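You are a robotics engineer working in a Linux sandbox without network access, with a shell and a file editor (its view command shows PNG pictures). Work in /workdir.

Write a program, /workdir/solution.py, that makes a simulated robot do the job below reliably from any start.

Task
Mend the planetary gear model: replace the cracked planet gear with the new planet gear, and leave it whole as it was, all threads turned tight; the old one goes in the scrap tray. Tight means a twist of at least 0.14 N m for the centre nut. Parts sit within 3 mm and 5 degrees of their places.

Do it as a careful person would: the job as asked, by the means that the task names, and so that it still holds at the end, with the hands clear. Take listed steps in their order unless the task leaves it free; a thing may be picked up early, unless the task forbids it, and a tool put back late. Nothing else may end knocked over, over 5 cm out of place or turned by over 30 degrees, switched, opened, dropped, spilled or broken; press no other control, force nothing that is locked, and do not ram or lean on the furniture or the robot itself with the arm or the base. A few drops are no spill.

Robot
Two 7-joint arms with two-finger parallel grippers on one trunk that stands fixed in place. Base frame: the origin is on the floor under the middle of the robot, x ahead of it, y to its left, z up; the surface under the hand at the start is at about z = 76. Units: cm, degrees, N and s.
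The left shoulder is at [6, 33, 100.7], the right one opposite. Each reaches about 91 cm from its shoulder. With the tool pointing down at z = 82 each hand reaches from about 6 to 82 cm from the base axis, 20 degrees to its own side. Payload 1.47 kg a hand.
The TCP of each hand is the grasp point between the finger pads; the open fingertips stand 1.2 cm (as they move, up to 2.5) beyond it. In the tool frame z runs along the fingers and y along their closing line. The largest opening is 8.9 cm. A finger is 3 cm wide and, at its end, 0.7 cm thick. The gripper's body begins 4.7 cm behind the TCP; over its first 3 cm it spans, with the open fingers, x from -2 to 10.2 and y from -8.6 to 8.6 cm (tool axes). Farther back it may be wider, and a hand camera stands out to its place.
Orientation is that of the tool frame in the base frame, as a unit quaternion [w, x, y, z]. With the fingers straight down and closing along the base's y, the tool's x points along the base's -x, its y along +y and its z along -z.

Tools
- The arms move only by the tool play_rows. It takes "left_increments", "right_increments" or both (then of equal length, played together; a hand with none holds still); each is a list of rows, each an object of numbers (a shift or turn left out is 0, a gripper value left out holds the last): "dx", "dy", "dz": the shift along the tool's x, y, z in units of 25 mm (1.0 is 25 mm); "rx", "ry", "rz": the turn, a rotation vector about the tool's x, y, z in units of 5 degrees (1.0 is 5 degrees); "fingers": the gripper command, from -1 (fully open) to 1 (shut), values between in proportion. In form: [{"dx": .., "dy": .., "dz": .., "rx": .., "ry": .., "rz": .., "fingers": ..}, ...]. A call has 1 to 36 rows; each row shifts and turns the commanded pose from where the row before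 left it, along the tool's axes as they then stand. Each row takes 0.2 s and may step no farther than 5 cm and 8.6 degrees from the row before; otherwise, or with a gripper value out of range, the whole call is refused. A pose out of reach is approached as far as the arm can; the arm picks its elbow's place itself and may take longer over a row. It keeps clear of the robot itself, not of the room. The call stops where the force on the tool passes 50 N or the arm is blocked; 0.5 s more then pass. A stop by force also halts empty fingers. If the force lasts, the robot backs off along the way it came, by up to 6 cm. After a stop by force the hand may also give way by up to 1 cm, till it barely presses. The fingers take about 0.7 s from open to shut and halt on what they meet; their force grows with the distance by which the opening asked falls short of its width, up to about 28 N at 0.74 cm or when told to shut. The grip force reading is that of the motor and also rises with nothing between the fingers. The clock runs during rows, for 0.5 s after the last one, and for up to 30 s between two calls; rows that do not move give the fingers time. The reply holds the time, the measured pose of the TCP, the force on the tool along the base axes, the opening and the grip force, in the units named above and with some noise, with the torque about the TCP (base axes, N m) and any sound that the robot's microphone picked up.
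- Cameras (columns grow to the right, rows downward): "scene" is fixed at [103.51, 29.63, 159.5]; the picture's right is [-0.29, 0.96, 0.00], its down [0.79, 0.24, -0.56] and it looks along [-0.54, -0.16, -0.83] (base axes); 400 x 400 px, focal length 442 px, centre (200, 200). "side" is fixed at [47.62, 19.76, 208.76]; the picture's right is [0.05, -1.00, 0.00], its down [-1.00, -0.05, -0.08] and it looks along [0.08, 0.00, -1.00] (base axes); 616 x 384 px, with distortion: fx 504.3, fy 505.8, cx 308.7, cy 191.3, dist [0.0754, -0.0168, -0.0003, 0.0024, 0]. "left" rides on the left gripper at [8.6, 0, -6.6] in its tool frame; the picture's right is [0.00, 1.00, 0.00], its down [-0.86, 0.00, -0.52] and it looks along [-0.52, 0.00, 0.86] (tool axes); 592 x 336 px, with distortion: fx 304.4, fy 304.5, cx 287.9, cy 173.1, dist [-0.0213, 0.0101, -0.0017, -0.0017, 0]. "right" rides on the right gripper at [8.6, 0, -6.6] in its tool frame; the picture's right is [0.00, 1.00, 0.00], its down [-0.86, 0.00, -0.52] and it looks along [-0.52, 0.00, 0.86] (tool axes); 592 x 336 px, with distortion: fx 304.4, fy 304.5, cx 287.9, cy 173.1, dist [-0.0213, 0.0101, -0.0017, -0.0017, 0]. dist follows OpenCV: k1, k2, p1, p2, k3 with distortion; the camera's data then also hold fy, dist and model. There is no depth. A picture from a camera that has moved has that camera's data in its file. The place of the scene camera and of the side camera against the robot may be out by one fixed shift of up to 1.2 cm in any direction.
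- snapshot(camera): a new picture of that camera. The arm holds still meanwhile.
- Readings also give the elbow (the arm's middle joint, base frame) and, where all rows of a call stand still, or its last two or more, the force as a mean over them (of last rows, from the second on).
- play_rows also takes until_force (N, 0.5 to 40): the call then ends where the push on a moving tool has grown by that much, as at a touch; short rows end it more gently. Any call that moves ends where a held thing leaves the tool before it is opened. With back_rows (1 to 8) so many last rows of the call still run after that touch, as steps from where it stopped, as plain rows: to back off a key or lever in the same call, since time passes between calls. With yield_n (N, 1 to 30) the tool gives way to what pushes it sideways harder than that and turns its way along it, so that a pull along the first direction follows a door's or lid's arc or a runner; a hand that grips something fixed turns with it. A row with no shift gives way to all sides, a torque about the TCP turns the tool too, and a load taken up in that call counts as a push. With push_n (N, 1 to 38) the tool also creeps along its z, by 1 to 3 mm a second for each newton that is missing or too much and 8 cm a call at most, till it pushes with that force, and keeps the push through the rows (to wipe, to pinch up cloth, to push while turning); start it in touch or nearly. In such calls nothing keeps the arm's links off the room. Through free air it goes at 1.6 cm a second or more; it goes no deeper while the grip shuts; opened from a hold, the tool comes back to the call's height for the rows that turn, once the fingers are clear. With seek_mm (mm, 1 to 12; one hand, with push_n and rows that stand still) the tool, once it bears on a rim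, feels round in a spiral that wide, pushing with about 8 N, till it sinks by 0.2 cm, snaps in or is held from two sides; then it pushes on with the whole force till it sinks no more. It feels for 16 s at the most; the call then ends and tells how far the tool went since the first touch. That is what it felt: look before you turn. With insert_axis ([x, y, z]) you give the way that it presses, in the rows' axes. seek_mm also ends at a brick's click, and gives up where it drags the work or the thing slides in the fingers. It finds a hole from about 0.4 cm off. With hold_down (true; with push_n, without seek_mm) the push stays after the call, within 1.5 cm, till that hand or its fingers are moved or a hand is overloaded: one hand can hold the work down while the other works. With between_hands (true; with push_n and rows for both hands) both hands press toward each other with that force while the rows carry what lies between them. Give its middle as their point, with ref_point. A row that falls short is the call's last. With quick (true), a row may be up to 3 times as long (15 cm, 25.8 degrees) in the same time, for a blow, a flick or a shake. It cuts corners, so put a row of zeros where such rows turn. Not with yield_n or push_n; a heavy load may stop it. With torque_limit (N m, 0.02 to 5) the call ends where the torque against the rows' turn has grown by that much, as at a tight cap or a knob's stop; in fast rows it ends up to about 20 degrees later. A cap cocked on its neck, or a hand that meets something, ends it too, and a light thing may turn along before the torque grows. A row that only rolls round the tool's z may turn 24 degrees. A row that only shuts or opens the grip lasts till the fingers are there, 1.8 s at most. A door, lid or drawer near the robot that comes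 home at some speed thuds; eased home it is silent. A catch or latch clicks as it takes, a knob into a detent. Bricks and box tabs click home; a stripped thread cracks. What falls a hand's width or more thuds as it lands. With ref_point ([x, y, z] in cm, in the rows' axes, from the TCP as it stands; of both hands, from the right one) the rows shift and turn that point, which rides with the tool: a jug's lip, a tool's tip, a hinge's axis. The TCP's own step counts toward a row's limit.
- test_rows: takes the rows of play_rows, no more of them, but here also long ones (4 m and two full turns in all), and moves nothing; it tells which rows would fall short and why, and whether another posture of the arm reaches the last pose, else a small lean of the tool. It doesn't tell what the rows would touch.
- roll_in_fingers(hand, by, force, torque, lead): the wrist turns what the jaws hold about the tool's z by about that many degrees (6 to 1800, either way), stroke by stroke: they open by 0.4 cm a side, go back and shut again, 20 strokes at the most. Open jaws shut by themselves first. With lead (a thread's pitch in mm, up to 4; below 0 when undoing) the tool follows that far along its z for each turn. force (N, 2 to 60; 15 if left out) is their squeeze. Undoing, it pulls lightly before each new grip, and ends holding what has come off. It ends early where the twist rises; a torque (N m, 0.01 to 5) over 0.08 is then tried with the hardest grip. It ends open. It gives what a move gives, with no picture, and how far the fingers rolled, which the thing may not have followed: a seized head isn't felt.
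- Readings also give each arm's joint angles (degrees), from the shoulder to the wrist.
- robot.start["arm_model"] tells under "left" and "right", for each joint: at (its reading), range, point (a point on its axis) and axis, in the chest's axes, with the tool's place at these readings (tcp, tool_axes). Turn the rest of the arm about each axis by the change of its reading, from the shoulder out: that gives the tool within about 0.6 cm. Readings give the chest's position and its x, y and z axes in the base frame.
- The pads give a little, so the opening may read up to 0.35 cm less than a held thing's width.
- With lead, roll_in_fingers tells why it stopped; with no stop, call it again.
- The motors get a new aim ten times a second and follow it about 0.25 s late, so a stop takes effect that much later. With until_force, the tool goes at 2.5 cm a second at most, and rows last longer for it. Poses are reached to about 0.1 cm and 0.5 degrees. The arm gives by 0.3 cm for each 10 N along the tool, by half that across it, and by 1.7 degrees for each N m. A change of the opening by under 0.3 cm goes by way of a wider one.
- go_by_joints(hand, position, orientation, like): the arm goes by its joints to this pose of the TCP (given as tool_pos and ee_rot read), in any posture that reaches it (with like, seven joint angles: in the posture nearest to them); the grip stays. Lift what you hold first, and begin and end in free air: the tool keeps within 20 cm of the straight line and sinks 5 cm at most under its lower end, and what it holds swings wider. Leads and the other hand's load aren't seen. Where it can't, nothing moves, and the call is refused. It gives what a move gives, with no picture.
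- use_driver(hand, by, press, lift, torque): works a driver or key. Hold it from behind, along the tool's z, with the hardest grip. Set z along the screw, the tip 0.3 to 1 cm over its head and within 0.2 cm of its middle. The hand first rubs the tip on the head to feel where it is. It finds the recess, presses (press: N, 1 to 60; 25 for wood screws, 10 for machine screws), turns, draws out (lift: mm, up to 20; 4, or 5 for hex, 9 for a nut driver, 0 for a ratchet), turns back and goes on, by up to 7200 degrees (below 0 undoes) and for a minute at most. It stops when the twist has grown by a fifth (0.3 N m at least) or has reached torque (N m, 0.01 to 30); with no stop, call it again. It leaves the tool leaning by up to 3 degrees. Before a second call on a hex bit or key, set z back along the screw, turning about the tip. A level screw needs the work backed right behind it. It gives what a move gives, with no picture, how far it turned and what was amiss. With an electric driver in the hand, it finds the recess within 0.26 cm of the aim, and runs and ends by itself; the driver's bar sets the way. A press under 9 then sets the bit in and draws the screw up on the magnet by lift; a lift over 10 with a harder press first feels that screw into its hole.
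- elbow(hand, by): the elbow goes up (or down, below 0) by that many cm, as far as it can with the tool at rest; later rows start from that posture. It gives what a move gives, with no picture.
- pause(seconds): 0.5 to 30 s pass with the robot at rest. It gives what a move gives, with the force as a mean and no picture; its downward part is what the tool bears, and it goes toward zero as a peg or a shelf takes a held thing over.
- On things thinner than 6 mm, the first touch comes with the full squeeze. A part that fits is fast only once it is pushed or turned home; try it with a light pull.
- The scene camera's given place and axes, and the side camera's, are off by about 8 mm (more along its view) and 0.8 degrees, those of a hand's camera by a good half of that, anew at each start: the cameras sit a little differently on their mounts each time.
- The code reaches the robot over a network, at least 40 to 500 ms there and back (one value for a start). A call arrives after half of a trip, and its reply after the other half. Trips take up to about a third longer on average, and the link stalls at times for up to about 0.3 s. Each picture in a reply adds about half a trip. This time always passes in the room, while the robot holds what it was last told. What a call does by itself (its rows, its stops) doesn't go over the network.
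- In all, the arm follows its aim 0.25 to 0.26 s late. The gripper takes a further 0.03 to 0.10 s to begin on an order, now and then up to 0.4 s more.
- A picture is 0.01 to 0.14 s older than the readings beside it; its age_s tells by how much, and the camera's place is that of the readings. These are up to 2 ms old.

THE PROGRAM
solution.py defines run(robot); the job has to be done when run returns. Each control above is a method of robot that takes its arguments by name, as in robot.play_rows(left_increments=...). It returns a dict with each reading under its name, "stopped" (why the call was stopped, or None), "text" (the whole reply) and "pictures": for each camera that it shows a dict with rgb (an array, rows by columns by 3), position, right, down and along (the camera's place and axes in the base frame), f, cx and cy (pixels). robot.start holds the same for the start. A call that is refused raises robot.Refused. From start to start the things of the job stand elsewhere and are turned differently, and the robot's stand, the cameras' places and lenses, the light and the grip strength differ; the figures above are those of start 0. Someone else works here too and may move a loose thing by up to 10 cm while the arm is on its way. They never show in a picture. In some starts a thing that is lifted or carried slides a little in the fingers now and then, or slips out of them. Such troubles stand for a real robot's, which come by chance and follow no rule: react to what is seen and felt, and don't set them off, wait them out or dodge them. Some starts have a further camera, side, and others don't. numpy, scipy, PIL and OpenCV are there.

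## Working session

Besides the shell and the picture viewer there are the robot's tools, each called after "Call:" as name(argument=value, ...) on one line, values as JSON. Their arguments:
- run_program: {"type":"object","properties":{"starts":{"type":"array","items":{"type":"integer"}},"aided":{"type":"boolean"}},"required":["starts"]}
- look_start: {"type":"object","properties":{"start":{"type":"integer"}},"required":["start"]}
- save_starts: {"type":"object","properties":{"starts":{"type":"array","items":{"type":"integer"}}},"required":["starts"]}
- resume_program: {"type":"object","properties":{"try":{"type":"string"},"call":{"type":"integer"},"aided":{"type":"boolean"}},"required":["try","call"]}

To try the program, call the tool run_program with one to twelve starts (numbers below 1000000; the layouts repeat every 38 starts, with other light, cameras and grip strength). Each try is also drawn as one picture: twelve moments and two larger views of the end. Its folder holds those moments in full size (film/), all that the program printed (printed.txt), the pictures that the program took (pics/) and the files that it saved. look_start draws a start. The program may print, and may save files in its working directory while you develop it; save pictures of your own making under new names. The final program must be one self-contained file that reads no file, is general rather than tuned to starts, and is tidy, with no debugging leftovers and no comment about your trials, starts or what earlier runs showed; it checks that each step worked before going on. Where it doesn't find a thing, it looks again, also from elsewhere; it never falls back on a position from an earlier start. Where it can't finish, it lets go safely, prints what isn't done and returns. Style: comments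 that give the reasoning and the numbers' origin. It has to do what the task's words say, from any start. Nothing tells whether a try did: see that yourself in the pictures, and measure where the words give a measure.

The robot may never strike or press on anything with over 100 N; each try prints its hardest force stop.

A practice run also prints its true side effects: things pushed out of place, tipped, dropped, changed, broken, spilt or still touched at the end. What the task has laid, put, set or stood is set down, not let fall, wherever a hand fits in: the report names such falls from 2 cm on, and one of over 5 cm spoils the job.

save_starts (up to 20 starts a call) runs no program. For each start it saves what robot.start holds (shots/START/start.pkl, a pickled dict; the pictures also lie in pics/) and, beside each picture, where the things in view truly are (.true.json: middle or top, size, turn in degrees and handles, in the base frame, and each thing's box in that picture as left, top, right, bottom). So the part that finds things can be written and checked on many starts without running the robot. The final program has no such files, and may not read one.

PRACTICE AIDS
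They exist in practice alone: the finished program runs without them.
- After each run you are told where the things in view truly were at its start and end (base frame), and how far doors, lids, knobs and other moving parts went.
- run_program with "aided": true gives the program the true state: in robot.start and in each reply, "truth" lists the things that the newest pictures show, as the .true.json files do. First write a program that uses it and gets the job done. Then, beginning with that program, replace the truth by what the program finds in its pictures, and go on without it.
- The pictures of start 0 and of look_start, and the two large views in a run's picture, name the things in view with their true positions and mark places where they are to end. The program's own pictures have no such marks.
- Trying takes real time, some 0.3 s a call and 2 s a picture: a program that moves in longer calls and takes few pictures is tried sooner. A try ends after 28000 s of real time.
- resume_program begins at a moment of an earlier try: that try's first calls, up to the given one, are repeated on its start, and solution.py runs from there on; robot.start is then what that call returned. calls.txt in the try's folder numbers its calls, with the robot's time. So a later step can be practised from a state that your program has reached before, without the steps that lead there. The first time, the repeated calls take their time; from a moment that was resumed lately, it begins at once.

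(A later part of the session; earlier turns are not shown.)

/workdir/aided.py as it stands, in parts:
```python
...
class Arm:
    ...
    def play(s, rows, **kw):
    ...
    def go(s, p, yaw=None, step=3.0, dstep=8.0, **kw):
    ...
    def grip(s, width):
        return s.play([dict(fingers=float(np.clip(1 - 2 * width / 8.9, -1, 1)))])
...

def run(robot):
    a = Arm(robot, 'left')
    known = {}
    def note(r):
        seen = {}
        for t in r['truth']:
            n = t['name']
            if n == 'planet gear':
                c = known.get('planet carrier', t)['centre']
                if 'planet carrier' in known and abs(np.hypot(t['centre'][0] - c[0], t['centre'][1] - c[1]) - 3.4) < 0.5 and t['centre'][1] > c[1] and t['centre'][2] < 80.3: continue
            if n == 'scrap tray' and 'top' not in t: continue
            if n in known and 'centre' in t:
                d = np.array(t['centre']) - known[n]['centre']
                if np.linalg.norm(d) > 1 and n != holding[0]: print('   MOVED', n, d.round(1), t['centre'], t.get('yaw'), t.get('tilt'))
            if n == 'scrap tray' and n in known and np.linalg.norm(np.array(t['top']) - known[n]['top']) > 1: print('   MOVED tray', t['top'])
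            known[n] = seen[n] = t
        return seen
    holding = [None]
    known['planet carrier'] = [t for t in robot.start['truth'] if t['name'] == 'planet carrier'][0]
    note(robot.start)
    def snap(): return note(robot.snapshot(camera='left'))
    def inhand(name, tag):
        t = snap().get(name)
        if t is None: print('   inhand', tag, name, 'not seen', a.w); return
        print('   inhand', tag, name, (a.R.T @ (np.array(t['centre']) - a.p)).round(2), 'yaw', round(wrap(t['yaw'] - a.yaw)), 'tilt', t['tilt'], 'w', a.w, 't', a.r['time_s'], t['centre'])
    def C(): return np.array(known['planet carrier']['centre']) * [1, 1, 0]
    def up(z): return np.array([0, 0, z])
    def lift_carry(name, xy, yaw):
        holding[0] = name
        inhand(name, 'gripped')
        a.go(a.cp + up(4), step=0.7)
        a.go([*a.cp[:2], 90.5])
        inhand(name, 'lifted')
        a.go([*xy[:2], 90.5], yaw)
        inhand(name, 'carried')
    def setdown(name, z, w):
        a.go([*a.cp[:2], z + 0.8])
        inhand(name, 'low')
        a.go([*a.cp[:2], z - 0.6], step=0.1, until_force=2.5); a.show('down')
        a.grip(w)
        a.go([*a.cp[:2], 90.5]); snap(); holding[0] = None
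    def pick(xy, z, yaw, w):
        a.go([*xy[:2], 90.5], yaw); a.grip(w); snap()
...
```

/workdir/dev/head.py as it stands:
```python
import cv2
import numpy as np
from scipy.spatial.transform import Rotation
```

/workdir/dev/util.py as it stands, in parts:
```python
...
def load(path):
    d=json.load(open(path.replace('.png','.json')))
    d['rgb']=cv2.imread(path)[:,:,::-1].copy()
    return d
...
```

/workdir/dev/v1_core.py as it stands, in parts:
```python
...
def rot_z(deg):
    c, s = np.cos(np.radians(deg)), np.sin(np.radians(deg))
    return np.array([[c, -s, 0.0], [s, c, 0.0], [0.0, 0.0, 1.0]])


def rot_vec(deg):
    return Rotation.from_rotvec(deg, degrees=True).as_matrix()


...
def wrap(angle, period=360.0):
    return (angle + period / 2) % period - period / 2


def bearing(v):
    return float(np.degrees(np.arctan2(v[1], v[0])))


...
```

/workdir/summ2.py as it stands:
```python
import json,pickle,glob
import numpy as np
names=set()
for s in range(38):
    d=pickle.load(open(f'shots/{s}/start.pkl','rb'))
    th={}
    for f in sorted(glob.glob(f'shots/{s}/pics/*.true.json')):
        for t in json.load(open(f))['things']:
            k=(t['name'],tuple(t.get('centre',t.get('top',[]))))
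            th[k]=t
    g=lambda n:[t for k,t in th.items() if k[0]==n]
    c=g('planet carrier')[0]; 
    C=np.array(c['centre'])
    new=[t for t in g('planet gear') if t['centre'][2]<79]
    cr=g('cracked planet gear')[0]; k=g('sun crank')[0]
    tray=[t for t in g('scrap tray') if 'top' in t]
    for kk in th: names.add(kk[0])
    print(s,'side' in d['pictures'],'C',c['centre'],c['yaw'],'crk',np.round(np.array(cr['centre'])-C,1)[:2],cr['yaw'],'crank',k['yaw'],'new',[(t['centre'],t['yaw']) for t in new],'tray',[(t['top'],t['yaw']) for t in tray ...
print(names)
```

View /workdir/start0/pics/000_scene.png

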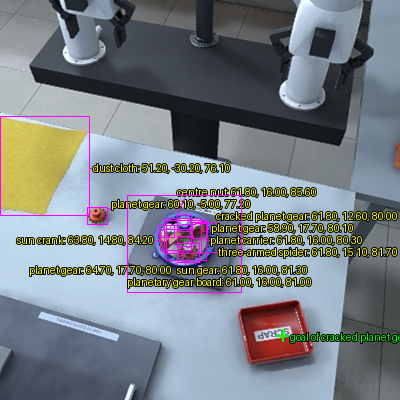

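View /workdir/start0/pics/000_left.png

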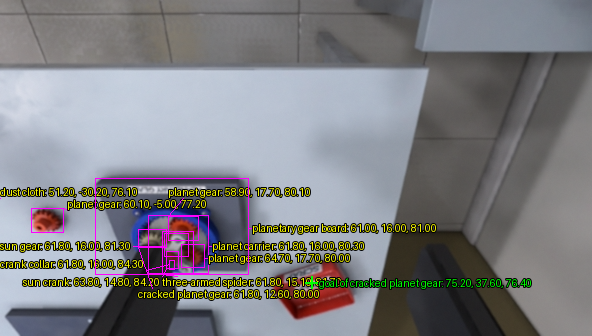

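```bash
cd /workdir; python summ2.py | cut -c1-200; cat start0/pics/000_scene.json; python - <<'E'
import json
for t in json.load(open('shots/0/pics/000_scene.true.json')): print(t)
E
```

```text
0 True C [61.8, 16.0, 80.3] -90.0 crk [ 0.  -3.4] 102.0 crank -30.0 new [([60.1, -5.0, 77.2], 108.0)] tray [([75.2, 37.6, 76.4], -65.0)] cloth [[51.2, -30.2]] [104.  30. 160.]
1 True C [71.8, 16.0, 80.3] -90.0 crk [ 0.  -3.4] 102.0 crank -30.0 new [([70.8, -12.3, 77.2], 156.0)] tray [([74.6, 37.0, 76.4], -90.0)] cloth [[61.2, -30.2]] [ 50. -56. 137.]
2 True C [61.8, 26.0, 80.3] -90.0 crk [ 0.  -3.4] 102.0 crank -30.0 new [([70.6, 10.5, 77.2], -146.0)] tray [([77.4, 38.7, 76.4], -83.0)] cloth [[51.2, -20.2]] [ 74. -22. 154.]
3 True C [66.8, 21.0, 80.3] -90.0 crk [ 0.  -3.4] 102.0 crank -30.0 new [([75.8, -3.7, 77.2], -51.0)] tray [([74.0, 44.5, 76.4], -64.0)] cloth [[56.2, -25.2]] [108.  25. 158.]
4 True C [66.8, 21.0, 80.3] -90.0 crk [ 0.  -3.4] 102.0 crank -30.0 new [([55.9, 2.6, 77.2], -27.0)] tray [([66.9, 44.0, 76.4], -120.0)] cloth [[56.2, -25.2]] [ 53. -27. 155.]
5 True C [66.8, 16.0, 80.3] -90.0 crk [ 0.  -3.4] 102.0 crank -30.0 new [([63.1, -9.5, 77.2], -61.0)] tray [([73.0, 36.3, 76.4], -70.0)] cloth [] [ 83. -26. 158.]
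6 True C [71.8, 26.0, 80.3] -90.0 crk [ 0.  -3.4] 102.0 crank -30.0 new [([69.0, 0.5, 77.2], 140.0)] tray [([77.7, 46.0, 76.4], -100.0)] cloth [[61.2, -20.2]] [108. -40. 180.]
7 True C [61.8, 16.0, 80.3] -90.0 crk [ 0.  -3.4] 102.0 crank -30.0 new [([60.4, 0.3, 77.2], -144.0)] tray [([69.7, 38.8, 76.4], -75.0)] cloth [[51.2, -30.1]] [ 95. 102. 160.]
8 True C [61.8, 16.0, 80.3] -90.0 crk [ 0.  -3.4] 102.0 crank -30.0 new [([61.3, -1.6, 77.2], 6.0)] tray [([73.7, 36.9, 76.4], -78.0)] cloth [[51.2, -30.2]] [111. -51. 171.]
9 True C [66.8, 16.0, 80.3] -90.0 crk [ 0.  -3.4] 102.0 crank -30.0 new [([60.3, -9.9, 77.2], -10.0)] tray [([65.6, 35.6, 76.4], -67.0)] cloth [[56.2, -30.2]] [ 93. -21. 153.]
10 True C [56.8, 16.0, 80.3] -90.0 crk [ 0.  -3.4] 102.0 crank -30.0 new [([64.9, -10.3, 77.2], 138.0)] tray [([73.1, 34.4, 76.4], -86.0)] cloth [[46.2, -30.1]] [ 84. -37. 150.]
11 True C [56.8, 16.0, 80.3] -90.0 crk [ 0.  -3.4] 102.0 crank -30.0 new [([59.6, 0.2, 77.2], 79.0)] tray [([63.4, 37.3, 76.4], -72.0)] cloth [[46.2, -30.2]] [ 85. -18. 152.]
12 True C [56.8, 16.0, 80.3] -90.0 crk [ 0.  -3.4] 102.0 crank -30.0 new [([51.9, -5.8, 77.2], 113.0)] tray [([55.8, 36.3, 76.4], -96.0)] cloth [[46.2, -30.2]] [ 42. -30. 156.]
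13 True C [71.8, 16.0, 80.3] -90.0 crk [ 0.  -3.4] 102.0 crank -30.0 new [([69.1, -0.6, 77.2], -55.0)] tray [([71.3, 35.5, 76.4], -104.0)] cloth [] [ 67. -52. 133.]
14 True C [56.8, 21.0, 80.3] -90.0 crk [ 0.  -3.4] 102.0 crank -30.0 new [([62.6, -2.1, 77.2], -135.0)] tray [([64.7, 40.1, 76.4], -76.0)] cloth [[46.2, -25.2]] [ 86. -35. 141.]
15 True C [61.8, 16.0, 80.3] -90.0 crk [ 0.  -3.4] 102.0 crank -30.0 new [([63.5, -2.9, 77.2], -4.0)] tray [([66.3, 37.2, 76.4], -56.0)] cloth [[51.2, -30.2]] [ 84. -16. 156.]
16 True C [56.8, 26.0, 80.3] -90.0 crk [ 0.  -3.4] 102.0 crank -30.0 new [([56.9, 9.2, 77.2], -175.0)] tray [([57.2, 49.5, 76.4], -63.0)] cloth [] [ 69. -13. 158.]
17 True C [71.8, 16.0, 80.3] -90.0 crk [ 0.  -3.4] 102.0 crank -30.0 new [([63.6, -6.4, 77.2], 44.0)] tray [([68.3, 37.0, 76.4], -89.0)] cloth [] [ 44.  63. 156.]
18 True C [61.8, 21.0, 80.3] -90.0 crk [ 0.  -3.4] 102.0 crank -30.0 new [([60.9, -0.3, 77.2], 15.0)] tray [([77.9, 41.0, 76.4], -71.0)] cloth [[51.2, -25.2]] [ 84. -34. 150.]
19 True C [66.8, 26.0, 80.3] -90.0 crk [ 0.  -3.4] 102.0 crank -30.0 new [([58.9, 10.8, 77.2], 24.0)] tray [([61.3, 44.3, 76.4], -83.0)] cloth [] [ 38.  84. 143.]
20 True C [66.8, 26.0, 80.3] -90.0 crk [ 0.  -3.4] 102.0 crank -30.0 new [([72.3, 2.4, 77.2], -14.0)] tray [([74.0, 48.0, 76.4], -66.0)] cloth [[56.2, -20.2]] [115.  63. 136.]
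21 True C [61.8, 21.0, 80.3] -90.0 crk [ 0.  -3.4] 102.0 crank -30.0 new [([52.9, 1.8, 77.2], 179.0)] tray [([73.3, 42.4, 76.4], -73.0)] cloth [[51.2, -25.2]] [ 95. -46. 179.]
22 True C [66.8, 16.0, 80.3] -90.0 crk [ 0.  -3.4] 102.0 crank -30.0 new [([69.4, -2.5, 77.2], -175.0)] tray [([64.3, 38.9, 76.4], -110.0)] cloth [[56.2, -30.2]] [108. -48. 166.]
23 True C [61.8, 21.0, 80.3] -90.0 crk [ 0.  -3.4] 102.0 crank -30.0 new [([69.9, -3.8, 77.2], -133.0)] tray [([62.1, 44.1, 76.4], -101.0)] cloth [[51.2, -25.1]] [116.  49. 135.]
24 True C [61.8, 16.0, 80.3] -90.0 crk [ 0.  -3.4] 102.0 crank -30.0 new [([54.2, -7.8, 77.2], 23.0)] tray [([69.7, 39.4, 76.4], -98.0)] cloth [[51.2, -30.2]] [ 97.  72. 133.]
25 True C [46.8, 16.0, 80.3] -90.0 crk [ 0.  -3.4] 102.0 crank -30.0 new [([52.1, -7.9, 77.2], -138.0)] tray [([38.9, 39.2, 76.4], -62.0)] cloth [] [ 58. -48. 137.]
26 True C [46.8, 16.0, 80.3] -90.0 crk [ 0.  -3.4] 102.0 crank -30.0 new [([50.4, -1.0, 77.2], -134.0)] tray [([41.2, 37.4, 76.4], -61.0)] cloth [[36.2, -30.1]] [ 41.  76. 142.]
27 True C [56.8, 16.0, 80.3] -90.0 crk [ 0.  -3.4] 102.0 crank -30.0 new [([65.3, 1.2, 77.2], 140.0)] tray [([73.5, 27.8, 76.4], -100.0)] cloth [[46.2, -30.2]] [ 74. -77. 154.]
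28 True C [71.8, 21.0, 80.3] -90.0 crk [ 0.  -3.4] 102.0 crank -30.0 new [([64.2, 1.4, 77.2], 73.0)] tray [([73.0, 40.3, 76.4], -103.0)] cloth [[61.2, -25.2]] [ 67. -47. 135.]
29 True C [56.8, 16.0, 80.3] -90.0 crk [ 0.  -3.4] 102.0 crank -30.0 new [([52.1, -2.7, 77.2], -109.0)] tray [([52.8, 38.5, 76.4], -77.0)] cloth [[46.2, -30.2]] [ 93.  87. 168.]
30 True C [66.8, 21.0, 80.3] -90.0 crk [ 0.  -3.4] 102.0 crank -30.0 new [([72.0, 1.3, 77.2], -149.0)] tray [([78.7, 38.9, 76.4], -92.0)] cloth [[56.2, -25.2]] [ 55.  79. 143.]
31 True C [71.8, 21.0, 80.3] -90.0 crk [ 0.  -3.4] 102.0 crank -30.0 new [([72.8, 3.9, 77.2], 0.0)] tray [([73.4, 41.5, 76.4], -77.0)] cloth [[61.2, -25.2]] [123.  31. 137.]
32 True C [56.8, 26.0, 80.3] -90.0 crk [ 0.  -3.4] 102.0 crank -30.0 new [([50.3, 6.6, 77.2], 170.0)] tray [([66.8, 49.4, 76.4], -118.0)] cloth [[46.2, -20.1]] [ 60. -34. 154.]
33 True C [56.8, 16.0, 80.3] -90.0 crk [ 0.  -3.4] 102.0 crank -30.0 new [([61.2, -8.2, 77.2], 124.0)] tray [([67.0, 34.2, 76.4], -86.0)] cloth [[46.2, -30.2]] [ 32. -49. 136.]
34 True C [56.8, 16.0, 80.3] -90.0 crk [ 0.  -3.4] 102.0 crank -30.0 new [([53.6, -11.7, 77.2], 117.0)] tray [([64.3, 36.5, 76.4], -106.0)] cloth [[46.2, -30.2]] [ 84. -20. 160.]
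35 True C [61.8, 16.0, 80.3] -90.0 crk [ 0.  -3.4] 102.0 crank -30.0 new [([62.7, -4.0, 77.2], -107.0)] tray [([72.8, 37.8, 76.4], -75.0)] cloth [[51.2, -30.2]] [113. -18. 185.]
36 True C [61.8, 21.0, 80.3] -90.0 crk [ 0.  -3.4] 102.0 crank -30.0 new [([57.9, -3.7, 77.2], -180.0)] tray [([66.1, 42.1, 76.4], -55.0)] cloth [[51.2, -25.2]] [106.  59. 139.]
37 True C [56.8, 26.0, 80.3] -90.0 crk [ 0.  -3.4] 102.0 crank -30.0 new [([41.9, 12.4, 77.2], -172.0)] tray [([65.5, 45.5, 76.4], -122.0)] cloth [[46.2, -20.1]] [ 34.  94. 139.]
{'sun crank', 'centre nut', 'crank collar', 'scrap tray', 'dust cloth', 'sun gear', 'planet carrier', 'cam crank', 'cracked planet gear', 'planet gear', 'planetary gear board', 'three-armed spider', '
{"position": [103.51, 29.63, 159.5], "right": [-0.2865, 0.9581, 0.0], "down": [0.7921, 0.2369, -0.5625], "along": [-0.5389, -0.1611, -0.8268], "f": 441.9, "cx": 200.0, "cy": 200.0, "age_s": 0.081}time_s
things
```

```bash
cd /workdir; tail -14 runs/010_start0/calls.txt | cut -c1-200; tail -12 runs/010_start0/printed.txt | cut -c1-220; python - <<'E'
import pickle,numpy as np
s=pickle.load(open('shots/0/start.pkl','rb'))
print(s.keys())
m=s['arm_model']['left']
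for k,v in m.items():
    if isinstance(v,list) and isinstance(v[0],dict):
        for j in v: print(j)
    else: print(k,v)
E
python - <<'E'
import json
for t in json.load(open('/workdir/shots/0/pics/000_scene.true.json'))['things']: print(t)
E
```

```text
220 275.7 s play_rows
221 276.9 s play_rows
222 276.9 s snapshot
223 278.7 s play_rows
224 279.9 s play_rows
225 280.0 s snapshot
226 283.6 s play_rows
227 283.7 s snapshot
228 284.5 s play_rows
229 284.6 s snapshot
230 287.0 s play_rows
231 288.4 s play_rows
232 289.2 s play_rows
233 289.3 s snapshot
grip t 255.5 p [45.4  15.05 78.77] F [0.9 0.5 0.1] M [ 0.   -0.04  0.04] w 2.22 27.7 yaw 150
   inhand gripped crank collar [0.03 0.03 2.27] yaw 123 tilt 0 w 2.22 t 255.5 [45.4, 15.0, 76.5]
   inhand lifted crank collar [0.   0.03 2.2 ] yaw 123 tilt 0 w 2.22 t 258.5 [45.3, 15.0, 88.4]
   inhand carried crank collar [-0.02 -0.01  2.27] yaw 123 tilt 0 w 2.22 t 260.4 [61.5, 16.1, 88.3]
   inhand low crank collar [-0.07 -0.02  2.26] yaw 123 tilt 0 w 2.22 t 261.3 [61.4, 16.1, 87.1]
crank collar in (want 86.5) t 266.5 p [61.51 16.12 86.5 ] F [0.1 0.3 0.1] M [0.02 0.02 0.03] w 2.22 27.6 yaw 150.0
grip t 276.9 p [45.44  9.09 78.83] F [0.3 0.7 0.6] M [-0.01  0.    0.  ] w 2.59 27.4 yaw 210
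   inhand gripped centre nut [0.07 0.02 2.13] yaw -179 tilt 0 w 2.59 t 276.9 [45.5, 9.1, 76.7]
   inhand lifted centre nut [ 0.07 -0.    2.09] yaw -179 tilt 0 w 2.59 t 279.9 [45.6, 9.1, 88.5]
   inhand carried centre nut [ 0.11 -0.05  2.1 ] yaw -179 tilt 1 w 2.59 t 283.6 [61.4, 16.1, 88.5]
   inhand low centre nut [0.08 0.02 2.09] yaw -180 tilt 1 w 2.59 t 284.5 [61.4, 16.1, 87.5]
centre nut in (want 88.5) t 287.0 p [61.5  16.05 88.48] F [-1.5 -0.3  4.2] M [ 0.11  0.04 -0.03] w 2.59 27.7 yaw 330
dict_keys(['stopped', 'text', 'time_s', 'left_tool_pos', 'left_ee_rot', 'left_force', 'left_moment', 'left_grip_width', 'left_grip_force', 'left_joint angles', 'left_elbow', 'right_tool_pos', 'right_ee_rot', 'right_force', 'right_moment', 'right_grip_width', 'right_grip_force', 'right_joint angles', 'right_elbow', 'chest position', 'chest axes', 'pictures', 'arm_model'])
at [59.6, -45.42, -39.87, 126.87, -27.15, 90.95, -151.26]
range [[-175.0, 175.0], [-116.0, 118.0], [-175.0, 175.0], [-3.0, 181.0], [-175.0, 175.0], [-95.0, 178.0], [-175.0, 175.0]]
point [[6.0, 33.0, 0.0], [6.0, 33.0, 0.0], [-4.56, 51.0, 20.57], [-0.23, 50.26, 23.44], [31.4, 36.95, 30.88], [31.4, 36.95, 30.88], [38.06, 33.29, 21.18]]
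axis [[0.0, 0.0, -1.0], [0.8625, 0.506, 0.0], [0.3604, -0.6143, -0.702], [0.4343, 0.7765, -0.4565], [-0.8767, 0.4809, -0.0161], [0.4809, 0.8768, -0.0004], [0.0005, 0.0001, 1.0]]
slides [False, False, False, False, False, False, False]
tcp [38.05, 33.29, 6.2]
tool_axes [[-1.0, 0.0001, 0.0005], [0.0001, 1.0, -0.0001], [-0.0005, -0.0001, -1.0]]
{'name': 'planet carrier', 'centre': [61.8, 16.0, 80.3], 'size': [9.0, 9.0, 4.2], 'yaw': -90.0, 'tilt': 0, 'foot_top_z': [78.2, 82.5], 'box': [166, 220, 206, 260]}
{'name': 'sun gear', 'centre': [61.8, 16.0, 81.3], 'size': [3.4, 3.4, 4.8], 'yaw': -90.0, 'tilt': 0, 'foot_top_z': [78.9, 83.8], 'box': [177, 236, 193, 246]}
{'name': 'planet gear', 'centre': [60.1, -5.0, 77.2], 'size': [4.2, 4.2, 2.3], 'yaw': 108.0, 'tilt': 0, 'foot_top_z': [76.0, 78.3], 'box': [87, 207, 107, 224]}
{'name': 'planet gear', 'centre': [64.7, 17.7, 80.0], 'size': [4.2, 4.2, 2.3], 'yaw': -42.0, 'tilt': 0, 'foot_top_z': [78.9, 81.2], 'box': [178, 243, 199, 262]}
{'name': 'planet gear', 'centre': [58.9, 17.7, 80.1], 'size': [4.2, 4.2, 2.3], 'yaw': 174.0, 'tilt': 0, 'foot_top_z': [78.9, 81.2], 'box': [192, 222, 207, 238]}
{'name': 'three-armed spider', 'centre': [61.8, 15.1, 81.7], 'size': [7.0, 7.7, 1.0], 'yaw': -90.0, 'tilt': 0, 'foot_top_z': [81.2, 82.2], 'box': [164, 218, 201, 253]}
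{'name': 'sun crank', 'centre': [63.8, 14.8, 84.2], 'size': [7.0, 2.5, 3.4], 'yaw': -30.0, 'tilt': 1, 'foot_top_z': [82.4, 86.0], 'box': [160, 229, 191, 250]}
{'name': 'crank collar', 'centre': [61.8, 16.0, 84.3], 'size': [2.2, 2.2, 1.0], 'yaw': -90.0, 'tilt': 1, 'foot_top_z': [83.7, 84.8]}
{'name': 'centre nut', 'centre': [61.8, 16.0, 85.6], 'size': [2.9, 2.6, 1.4], 'yaw': -90.0, 'tilt': 0, 'foot_top_z': [84.9, 86.3], 'box': [177, 215, 191, 231]}
{'name': 'cracked planet gear', 'centre': [61.8, 12.6, 80.0], 'size': [4.2, 4.2, 2.3], 'yaw': 102.0, 'tilt': 0, 'foot_top_z': [78.9, 81.2], 'box': [159, 225, 174, 237]}
{'name': 'scrap tray', 'top': [75.2, 37.6, 76.4], 'size': [11.4, 9.4], 'yaw': -65.0}
{'name': 'dust cloth', 'centre': [51.2, -30.2, 76.1], 'corners': [[64.6, -42.3, 76.1], [63.1, -16.4, 76.2], [36.8, -17.5, 76.1], [38.3, -43.4, 76.2]], 'top_z': 76.2, 'box': [0, 116, 89, 215]}
{'name': 'planetary gear board', 'centre': [61.0, 16.0, 81.0], 'size': [20.0, 17.6, 10.1], 'yaw': -90.0, 'tilt': 0, 'foot_top_z': [76.0, 86.1], 'box': [127, 195, 241, 292]}
```

```bash
cd /workdir; python - <<'E'
src=open('aided.py').read()
head=src[:src.index('def run(robot):')]
open('probe_head.py','w').write(head)
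open('solution.py','w').write(head+'''
def run(robot):
    a = Arm(robot, 'left'); a.yaw = 330.0
    log = open('log.txt', 'w')
    def T():
        r = robot.snapshot(camera='left'); d = {t['name']: t for t in r['truth']}
        n, b = d.get('centre nut'), d.get('planetary gear board')
        return (n['centre'], n['yaw'], n['tilt']) if n else None, (b['centre'][:2], b['yaw']) if b else None
    def L(tag):
        extra = [l for l in a.r['text'].split('\\n') if not l.startswith(('time_s', 'left', 'right', 'chest'))]
        print(tag, 't', a.r['time_s'], 'yaw', round(a.yaw), 'z', a.p[2], 'F', a.F, 'Mz', a.M[2], 'w', a.w, extra, file=log, flush=True)
    xy = a.p[:2].copy()
    print(T(), file=log)
    a.go(a.cp - [0, 0, 0.08]); L('press')
    for k in range(6):
        z = a.cp[2]
        for j in range(5):
            a.go(a.cp - [0, 0, 0.125 / 6], a.yaw - 60, dstep=20, torque_limit=0.12); L('s%d' % k)
        print(T(), file=log)
        a.grip(4.0); a.go([*xy, z - 0.104], 330, dstep=23.5); a.grip(0); L('regrip')
    for k in range(4):
        z = a.cp[2]
        for j in range(30):
            a.go(a.cp - [0, 0, 0.125 / 36], a.yaw - 10, dstep=5); L('f%d' % k)
            if abs(a.M[2]) > 0.1: break
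        print(T(), file=log)
        if abs(a.M[2]) > 0.1: break
        a.grip(4.0); a.go([*xy, z - 0.104], 330, dstep=23.5); a.grip(0); L('regrip')
    for j in range(14):
        a.go(a.cp, a.yaw - 2); a.play([{}] * 3); L('t')
        print(T(), file=log)
        if abs(a.M[2]) > 0.24: break
    a.grip(4.0); a.go(a.cp + [0, 0, 6]); print(T(), file=log)
''')
E
```

```text
(no output)
```

Call:
resume_program(try="010_start0", call=230, aided=true)

```text
start 0: the program ran to its end; ended at 534 s after 237 calls; force stops 0; side effects: none; picture: runs/012_start0/film.png
truly, at the start (base frame, cm): planet carrier middle [61.8, 16.0, 80.3], turned -90.0 degrees; sun gear middle [61.8, 16.0, 81.3], turned -90.0 degrees; planet gear middle [60.1, -5.0, 77.2], turned 108.0 degrees; planet gear middle [64.7, 17.7, 80.0], turned -42.0 degrees; planet gear middle [58.9, 17.7, 80.1], turned 174.0 degrees; three-armed spider middle [61.8, 15.1, 81.7], turned -90.0 degrees; sun crank middle [63.8, 14.8, 84.2], turned -30.0 degrees; crank collar middle [61.8, 16.0, 84.3], turned -90.0 degrees; centre nut middle [61.8, 16.0, 85.6], turned -90.0 degrees; cracked planet gear middle [61.8, 12.6, 80.0], turned 102.0 degrees; scrap tray top [75.2, 37.6, 76.4], turned -65.0 degrees; dust cloth middle [51.2, -30.2, 76.1]; planetary gear board middle [61.0, 16.0, 81.0], turned -90.0 degrees
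truly, at the end (base frame, cm): planet carrier middle [63.6, 14.8, 80.3], turned -84.0 degrees; sun gear middle [63.6, 14.8, 81.3], turned -91.0 degrees; planet gear middle [63.9, 11.5, 80.1], turned 113.0 degrees; planet gear middle [66.3, 16.8, 80.1], turned -31.0 degrees; planet gear middle [60.5, 16.2, 80.1], turned -175.0 degrees; three-armed spider middle [45.3, 29.1, 76.5], turned -57.0 degrees; sun crank middle [45.9, 21.3, 77.7], turned 5.0 degrees; crank collar middle [45.4, 15.1, 76.5], turned -86.0 degrees; centre nut middle [45.6, 9.1, 76.7], turned 30.0 degrees; cracked planet gear middle [75.2, 37.7, 77.5], turned 109.0 degrees; scrap tray top [75.2, 37.6, 76.4], turned -65.0 degrees; planetary gear board middle [62.8, 14.7, 81.0], turned -83.0 degrees; scrap tray middle [75.2, 37.6, 77.5], turned -65.0 degrees; dust cloth middle [51.2, -30.2, 76.1]
truly, parts that move: cam crank turns from 0 (shut) to 360 (open) degrees: -0 at the start, -0 to -0 on the way, -0 at the end
```

```bash
cd /workdir; ls runs/012_start0; head -8 runs/012_start0/log.txt | cut -c1-260; wc -l runs/012_start0/calls.txt; head -5 runs/012_start0/calls.txt; head -5 runs/010_start0/calls.txt; sed -n '225,236p' runs/012_start0/calls.txt; cat runs/012_start0/printed.txt | head
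```

```text
calls.txt
film
film.png
log.txt
pics
printed.txt
solution.py
(([45.6, 9.1, 76.7], 30.0, 0), ([62.8, 14.7], -83.0))
press t 291.3 yaw 330 z 89.56 F [ 0.4 -0.3 -0.7] Mz 0.0 w 0.03 []
s0 t 292.5 yaw 270 z 89.53 F [-0.7 -0.6 -0.3] Mz 0.01 w 0.03 []
s0 t 293.7 yaw 210 z 89.55 F [-1.1 -0.2 -0.5] Mz 0.0 w 0.03 []
s0 t 294.8 yaw 150 z 89.54 F [0.2 0.2 0. ] Mz 0.02 w 0.03 []
s0 t 296.0 yaw 90 z 89.54 F [-1.4 -0.1  0. ] Mz -0.01 w 0.03 []
s0 t 297.2 yaw 30 z 89.44 F [ 0.2 -0.5 -0.1] Mz 0.0 w 0.03 []
(([45.6, 9.1, 76.7], 30.0, 0), ([62.8, 14.7], -83.0))
467 runs/012_start0/calls.txt
1 1.6 s play_rows
2 4.2 s play_rows
3 4.2 s snapshot
4 5.0 s play_rows
5 6.2 s play_rows
1 1.6 s play_rows
2 4.2 s play_rows
3 4.2 s snapshot
4 5.0 s play_rows
5 6.2 s play_rows
225 283.2 s snapshot
226 287.0 s play_rows
227 287.1 s snapshot
228 287.9 s play_rows
229 288.0 s snapshot
230 290.4 s play_rows
231 290.5 s snapshot
232 291.3 s play_rows
233 292.5 s play_rows
234 293.7 s play_rows
235 294.8 s play_rows
236 296.0 s play_rows
```

View /workdir/runs/012_start0/film.png

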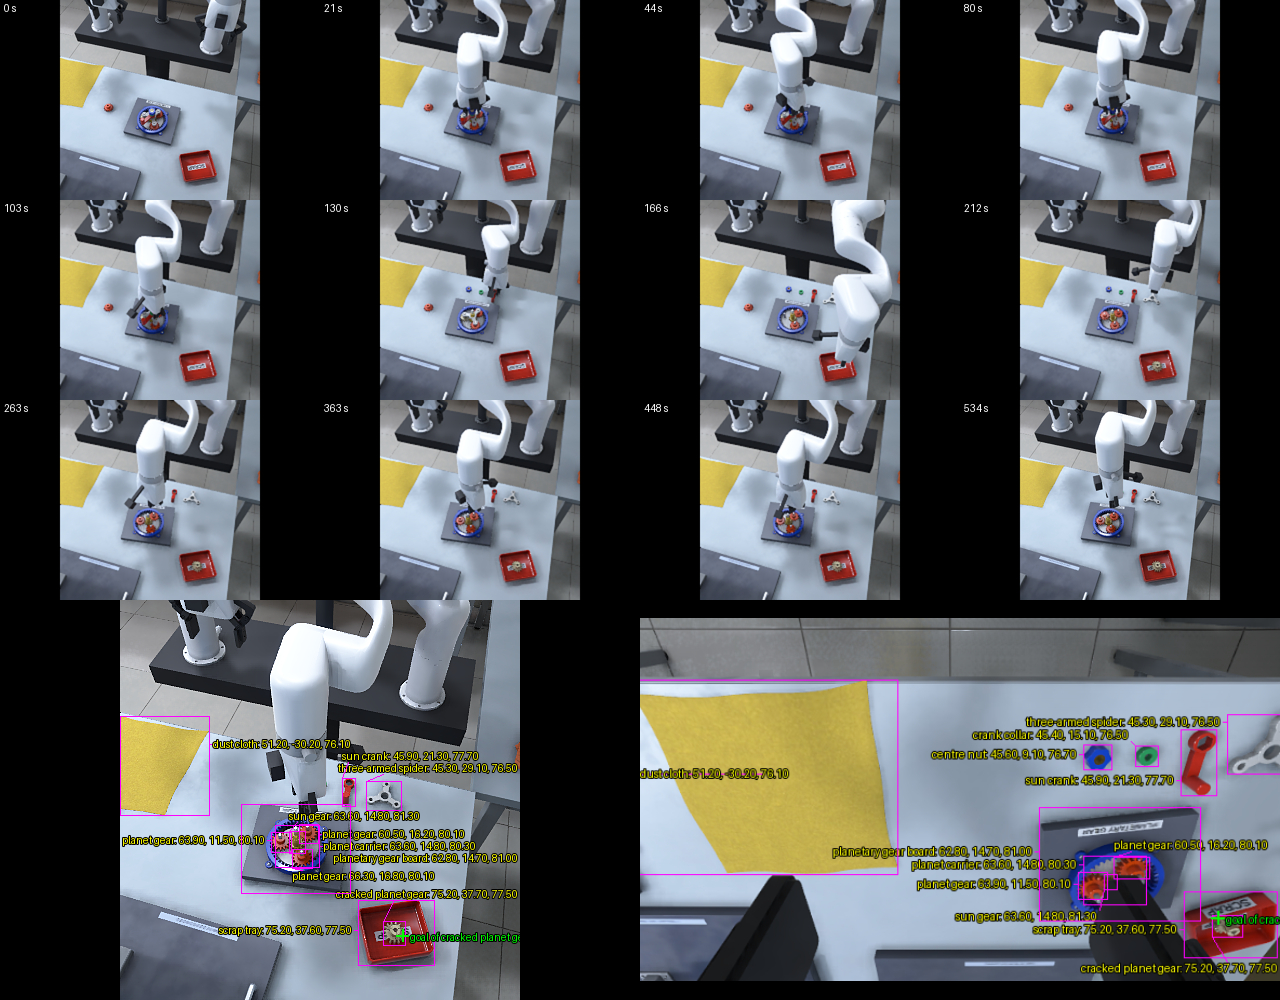

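```bash
cd /workdir
cat > dev/a1_arm.py <<'E'


# ---------------------------------------------------------------------------
# One arm
# ---------------------------------------------------------------------------

class Unfinished(Exception):
    """A step could not be done; the text says which."""


def tool_axes(yaw, lean=(0, 0)):
    """Fingers down, turned by yaw (0: camera towards the robot), tipped by a level rotation vector."""
    return rot_vec([lean[0], lean[1], 0]) @ rot_z(yaw) @ np.diag([-1.0, 1.0, -1.0])


class Arm:
    """Moves one hand. The aim is kept as position, yaw and lean; yaw counts whole turns."""

    def __init__(self, robot, hand):
        self.robot, self.hand, self.reply = robot, hand, robot.start
        self.side = 1 if hand == "left" else -1
        self.shoulder = np.add(robot.start["chest position"], robot.start["arm_model"][hand]["point"][0])
        self.mount = np.zeros(6)
        self.yaw = 0.0
        self.resync()

    def reading(self, name):
        return np.array(self.reply[f"{self.hand}_{name}"], float)

    @property
    def p(self):
        return self.reading("tool_pos")

    @property
    def R(self):
        return Rotation.from_quat(np.roll(self.reading("ee_rot"), -1)).as_matrix()

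    @property
    def width(self):
        return float(self.reading("grip_width"))

    def measured(self):
        """The measured pose in the form of the aim."""
        axis = np.cross([0, 0, -1], self.R[:, 2])
        size = np.linalg.norm(axis)
        lean = axis[:2] * np.degrees(np.arctan2(size, -self.R[2, 2])) / max(size, 1e-9)
        yaw = bearing(-(rot_vec([-lean[0], -lean[1], 0]) @ self.R)[:, 0])
        return self.p, self.yaw + wrap(yaw - self.yaw), lean

    def resync(self):
        self.aim, self.yaw, self.lean = self.measured()

    def play(self, rows, **options):
        """Play the rows; False if they ended early."""
        for first in range(0, len(rows), 36):
            self.reply = self.robot.play_rows(
                **{f"{self.hand}_increments": rows[first:first + 36]}, **options)
            if self.reply["stopped"] or any("out of reach" in key for key in self.reply):
                return False
        return True

    def rows_to(self, p, yaw, lean, step, turn):
        count = int(max(1, np.ceil(np.linalg.norm(p - self.aim) / step),
                        np.ceil((abs(yaw - self.yaw) + np.linalg.norm(lean - self.lean)) / turn)))
        rows, before = [], tool_axes(self.yaw, self.lean)
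        for share in np.arange(1, count + 1) / count:
            after = tool_axes(self.yaw + share * (yaw - self.yaw), self.lean + share * (lean - self.lean))
            shift = before.T @ (p - self.aim) / count / 2.5
            spin = Rotation.from_matrix(before.T @ after).as_rotvec(degrees=True) / 5
            rows.append(dict(zip(("dx", "dy", "dz", "rx", "ry", "rz"), map(float, [*shift, *spin]))))
            before = after
        return rows

    def move(self, p=None, yaw=None, lean=None, step=3.0, turn=8.0, rest=0, **options):
        """Go straight to the pose, then stand for `rest` rows; False if stopped on the way."""
        p = self.aim if p is None else np.array(p, float)
        yaw = self.yaw if yaw is None else float(yaw)
        lean = self.lean if lean is None else np.array(lean, float)
        wrist = self.reading("joint angles")[6]
        if self.play(self.rows_to(p, yaw, lean, step, turn) + [{}] * rest, **options):
            self.aim, self.yaw, self.lean = p, yaw, lean
            return True
        # The last joint tells how far a long turn got, which the orientation alone cannot.
        self.yaw += self.side * (self.reading("joint angles")[6] - wrist)
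        self.resync()
        return False

    def open_to(self, width):
        self.play([{"fingers": float(np.clip(1 - 2 * width / 8.9, -1, 1))}])

    def azimuth(self, p):
        return bearing(np.subtract(p, self.shoulder))

    def unwind(self, p, yaw):
        """Go by the joints to the plain posture: elbow over the line from shoulder to hand."""
        like = [-self.side * self.azimuth(p), 0, 0, 100, 0, 90, self.side * (yaw - self.azimuth(p)) - 180]
        quaternion = np.roll(Rotation.from_matrix(tool_axes(yaw)).as_quat(), 1)
        self.reply = self.robot.go_by_joints(hand=self.hand, position=[float(v) for v in p],
                                             orientation=quaternion.tolist(), like=[float(v) for v in like])
        self.yaw = yaw
        self.resync()
E
cat > dev/probe_nut.py <<'E'

def run(robot):
    a = Arm(robot, 'left')
    log = open('log.txt', 'w')
    def T():
        r = robot.snapshot(camera='left'); d = {t['name']: t for t in r['truth']}
        n, b = d.get('centre nut'), d.get('planetary gear board')
        print('   ', (n['centre'], n['yaw'], n['tilt']) if n else None, (b['centre'][:2], b['yaw']) if b else None, file=log)
    def L(tag):
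        extra = [l[:110] for l in a.reply['text'].split('\n') if not l.startswith(('time_s', 'left_', 'right', 'chest', 'left joints'))]
        print(tag, 't', a.reply['time_s'], 'yaw', round(a.yaw), round(a.measured()[1],1), 'err', (a.p-a.aim).round(2), 'z', a.p[2], 'F', a.reading('force'), 'Mz', a.reading('moment')[2], 'w', a.width, 'J7', a.reading('joint angles')[6], extra, file=log, flush=True)
    C = np.array([t for t in robot.start['truth'] if t['name'] == 'planet carrier'][0]['centre']) * [1, 1, 0]
    up = lambda z: np.array([0, 0, z])
    print(a.reading('joint angles'), file=log)
    a.unwind(a.aim, 90); L('unwound'); print(a.reading('joint angles'), file=log)
    a.move(C + up(92), 30, (0, 0), rest=2); a.open_to(4.0); L('hover'); print(a.reading('joint angles'), file=log)
    def creep(z, n):
        for zz in np.linspace(a.aim[2], z, n + 1)[1:]:
            a.aim = a.aim + 0.7 * (a.p - a.aim) * [1, 1, 0]
            a.move(C + up(zz)); L('creep')
    creep(87.6, 8)
    a.open_to(0); L('grip')
    for k in range(10):
        z = a.aim[2]
        if k == 0:
            for j in range(12):
                a.move(yaw=a.yaw + 5, rest=3); L('undo')
        a.move(a.aim + up(0.125 * (330 - a.yaw) / 360), 330, turn=23.5); L('stroke')
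        if k >= 6 and a.move(a.aim + up(0.3), step=0.1, until_force=3): break
        T()
        a.open_to(4.0); a.move(C + up(z + 0.104), 30, turn=23.5); L('back'); a.open_to(0); L('grip')
    a.move(a.aim + up(1.5)); T(); L('off')
    creep(a.aim[2] - 1.0, 4)
    a.move(a.aim - up(1.5), step=0.1, until_force=3); L('touch'); T()
    a.move(a.aim - up(0.08)); L('press')
    done = False
    for k in range(11):
        z = a.aim[2]
        n = 2 if k < 6 else 15
        for j in range(n):
            ok = a.move(a.aim - up(0.104 / n), a.yaw - 300 / n, turn=23.5 if k < 6 else 7, torque_limit=0.1); L('s%d' % k)
            if not ok or abs(a.reading('moment')[2]) > 0.1: done = True; break
        T()
        if done: break
        a.open_to(4.0); a.move(C + up(z - 0.104), 330, turn=23.5); a.open_to(0); L('regrip')
    for j in range(20):
        a.move(yaw=a.yaw - 2, rest=3); L('t')
        if j % 3 == 0: T()
        if abs(a.reading('moment')[2]) > 0.25: break
    T()
    a.open_to(4.0); a.move(a.aim + up(6)); T()
E
cat dev/head.py dev/v1_core.py dev/a1_arm.py dev/probe_nut.py > solution.py
```

```text
(no output)
```

Call:
run_program(starts=[4], aided=true)

```text
start 4: the program ran to its end; ended at 230 s after 151 calls; force stops 0; side effects: none; picture: runs/013_start4/film.png
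truly, at the start (base frame, cm): planet carrier middle [66.8, 21.0, 80.3], turned -90.0 degrees; sun gear middle [66.8, 21.0, 81.3], turned -90.0 degrees; planet gear middle [55.9, 2.6, 77.2], turned -27.0 degrees; planet gear middle [69.7, 22.7, 80.0], turned -42.0 degrees; planet gear middle [63.9, 22.7, 80.1], turned 174.0 degrees; three-armed spider middle [66.8, 20.1, 81.7], turned -90.0 degrees; sun crank middle [68.8, 19.8, 84.2], turned -30.0 degrees; crank collar middle [66.8, 21.0, 84.3], turned -90.0 degrees; centre nut middle [66.8, 21.0, 85.6], turned -90.0 degrees; cracked planet gear middle [66.8, 17.6, 80.0], turned 102.0 degrees; scrap tray top [66.9, 44.0, 76.4], turned -120.0 degrees; dust cloth middle [56.2, -25.2, 76.1]
truly, at the end (base frame, cm): planet carrier middle [66.6, 21.0, 80.3], turned -96.0 degrees; sun gear middle [66.6, 21.0, 81.3], turned -96.0 degrees; planet gear middle [55.9, 2.6, 77.2], turned -27.0 degrees; planet gear middle [69.7, 22.3, 80.0], turned -48.0 degrees; planet gear middle [63.9, 23.0, 80.1], turned 168.0 degrees; three-armed spider middle [66.5, 20.1, 81.7], turned -96.0 degrees; sun crank middle [68.5, 19.6, 84.2], turned -36.0 degrees; crank collar middle [66.6, 21.0, 84.3], turned -96.0 degrees; centre nut middle [66.6, 21.0, 85.6], turned 76.0 degrees; cracked planet gear middle [66.3, 17.6, 80.0], turned 96.0 degrees; scrap tray top [66.9, 44.0, 76.4], turned -120.0 degrees; planetary gear board middle [65.8, 21.1, 81.0], turned -96.0 degrees; scrap tray middle [66.9, 44.0, 77.5], turned -120.0 degrees; dust cloth middle [56.2, -25.2, 76.1]
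```

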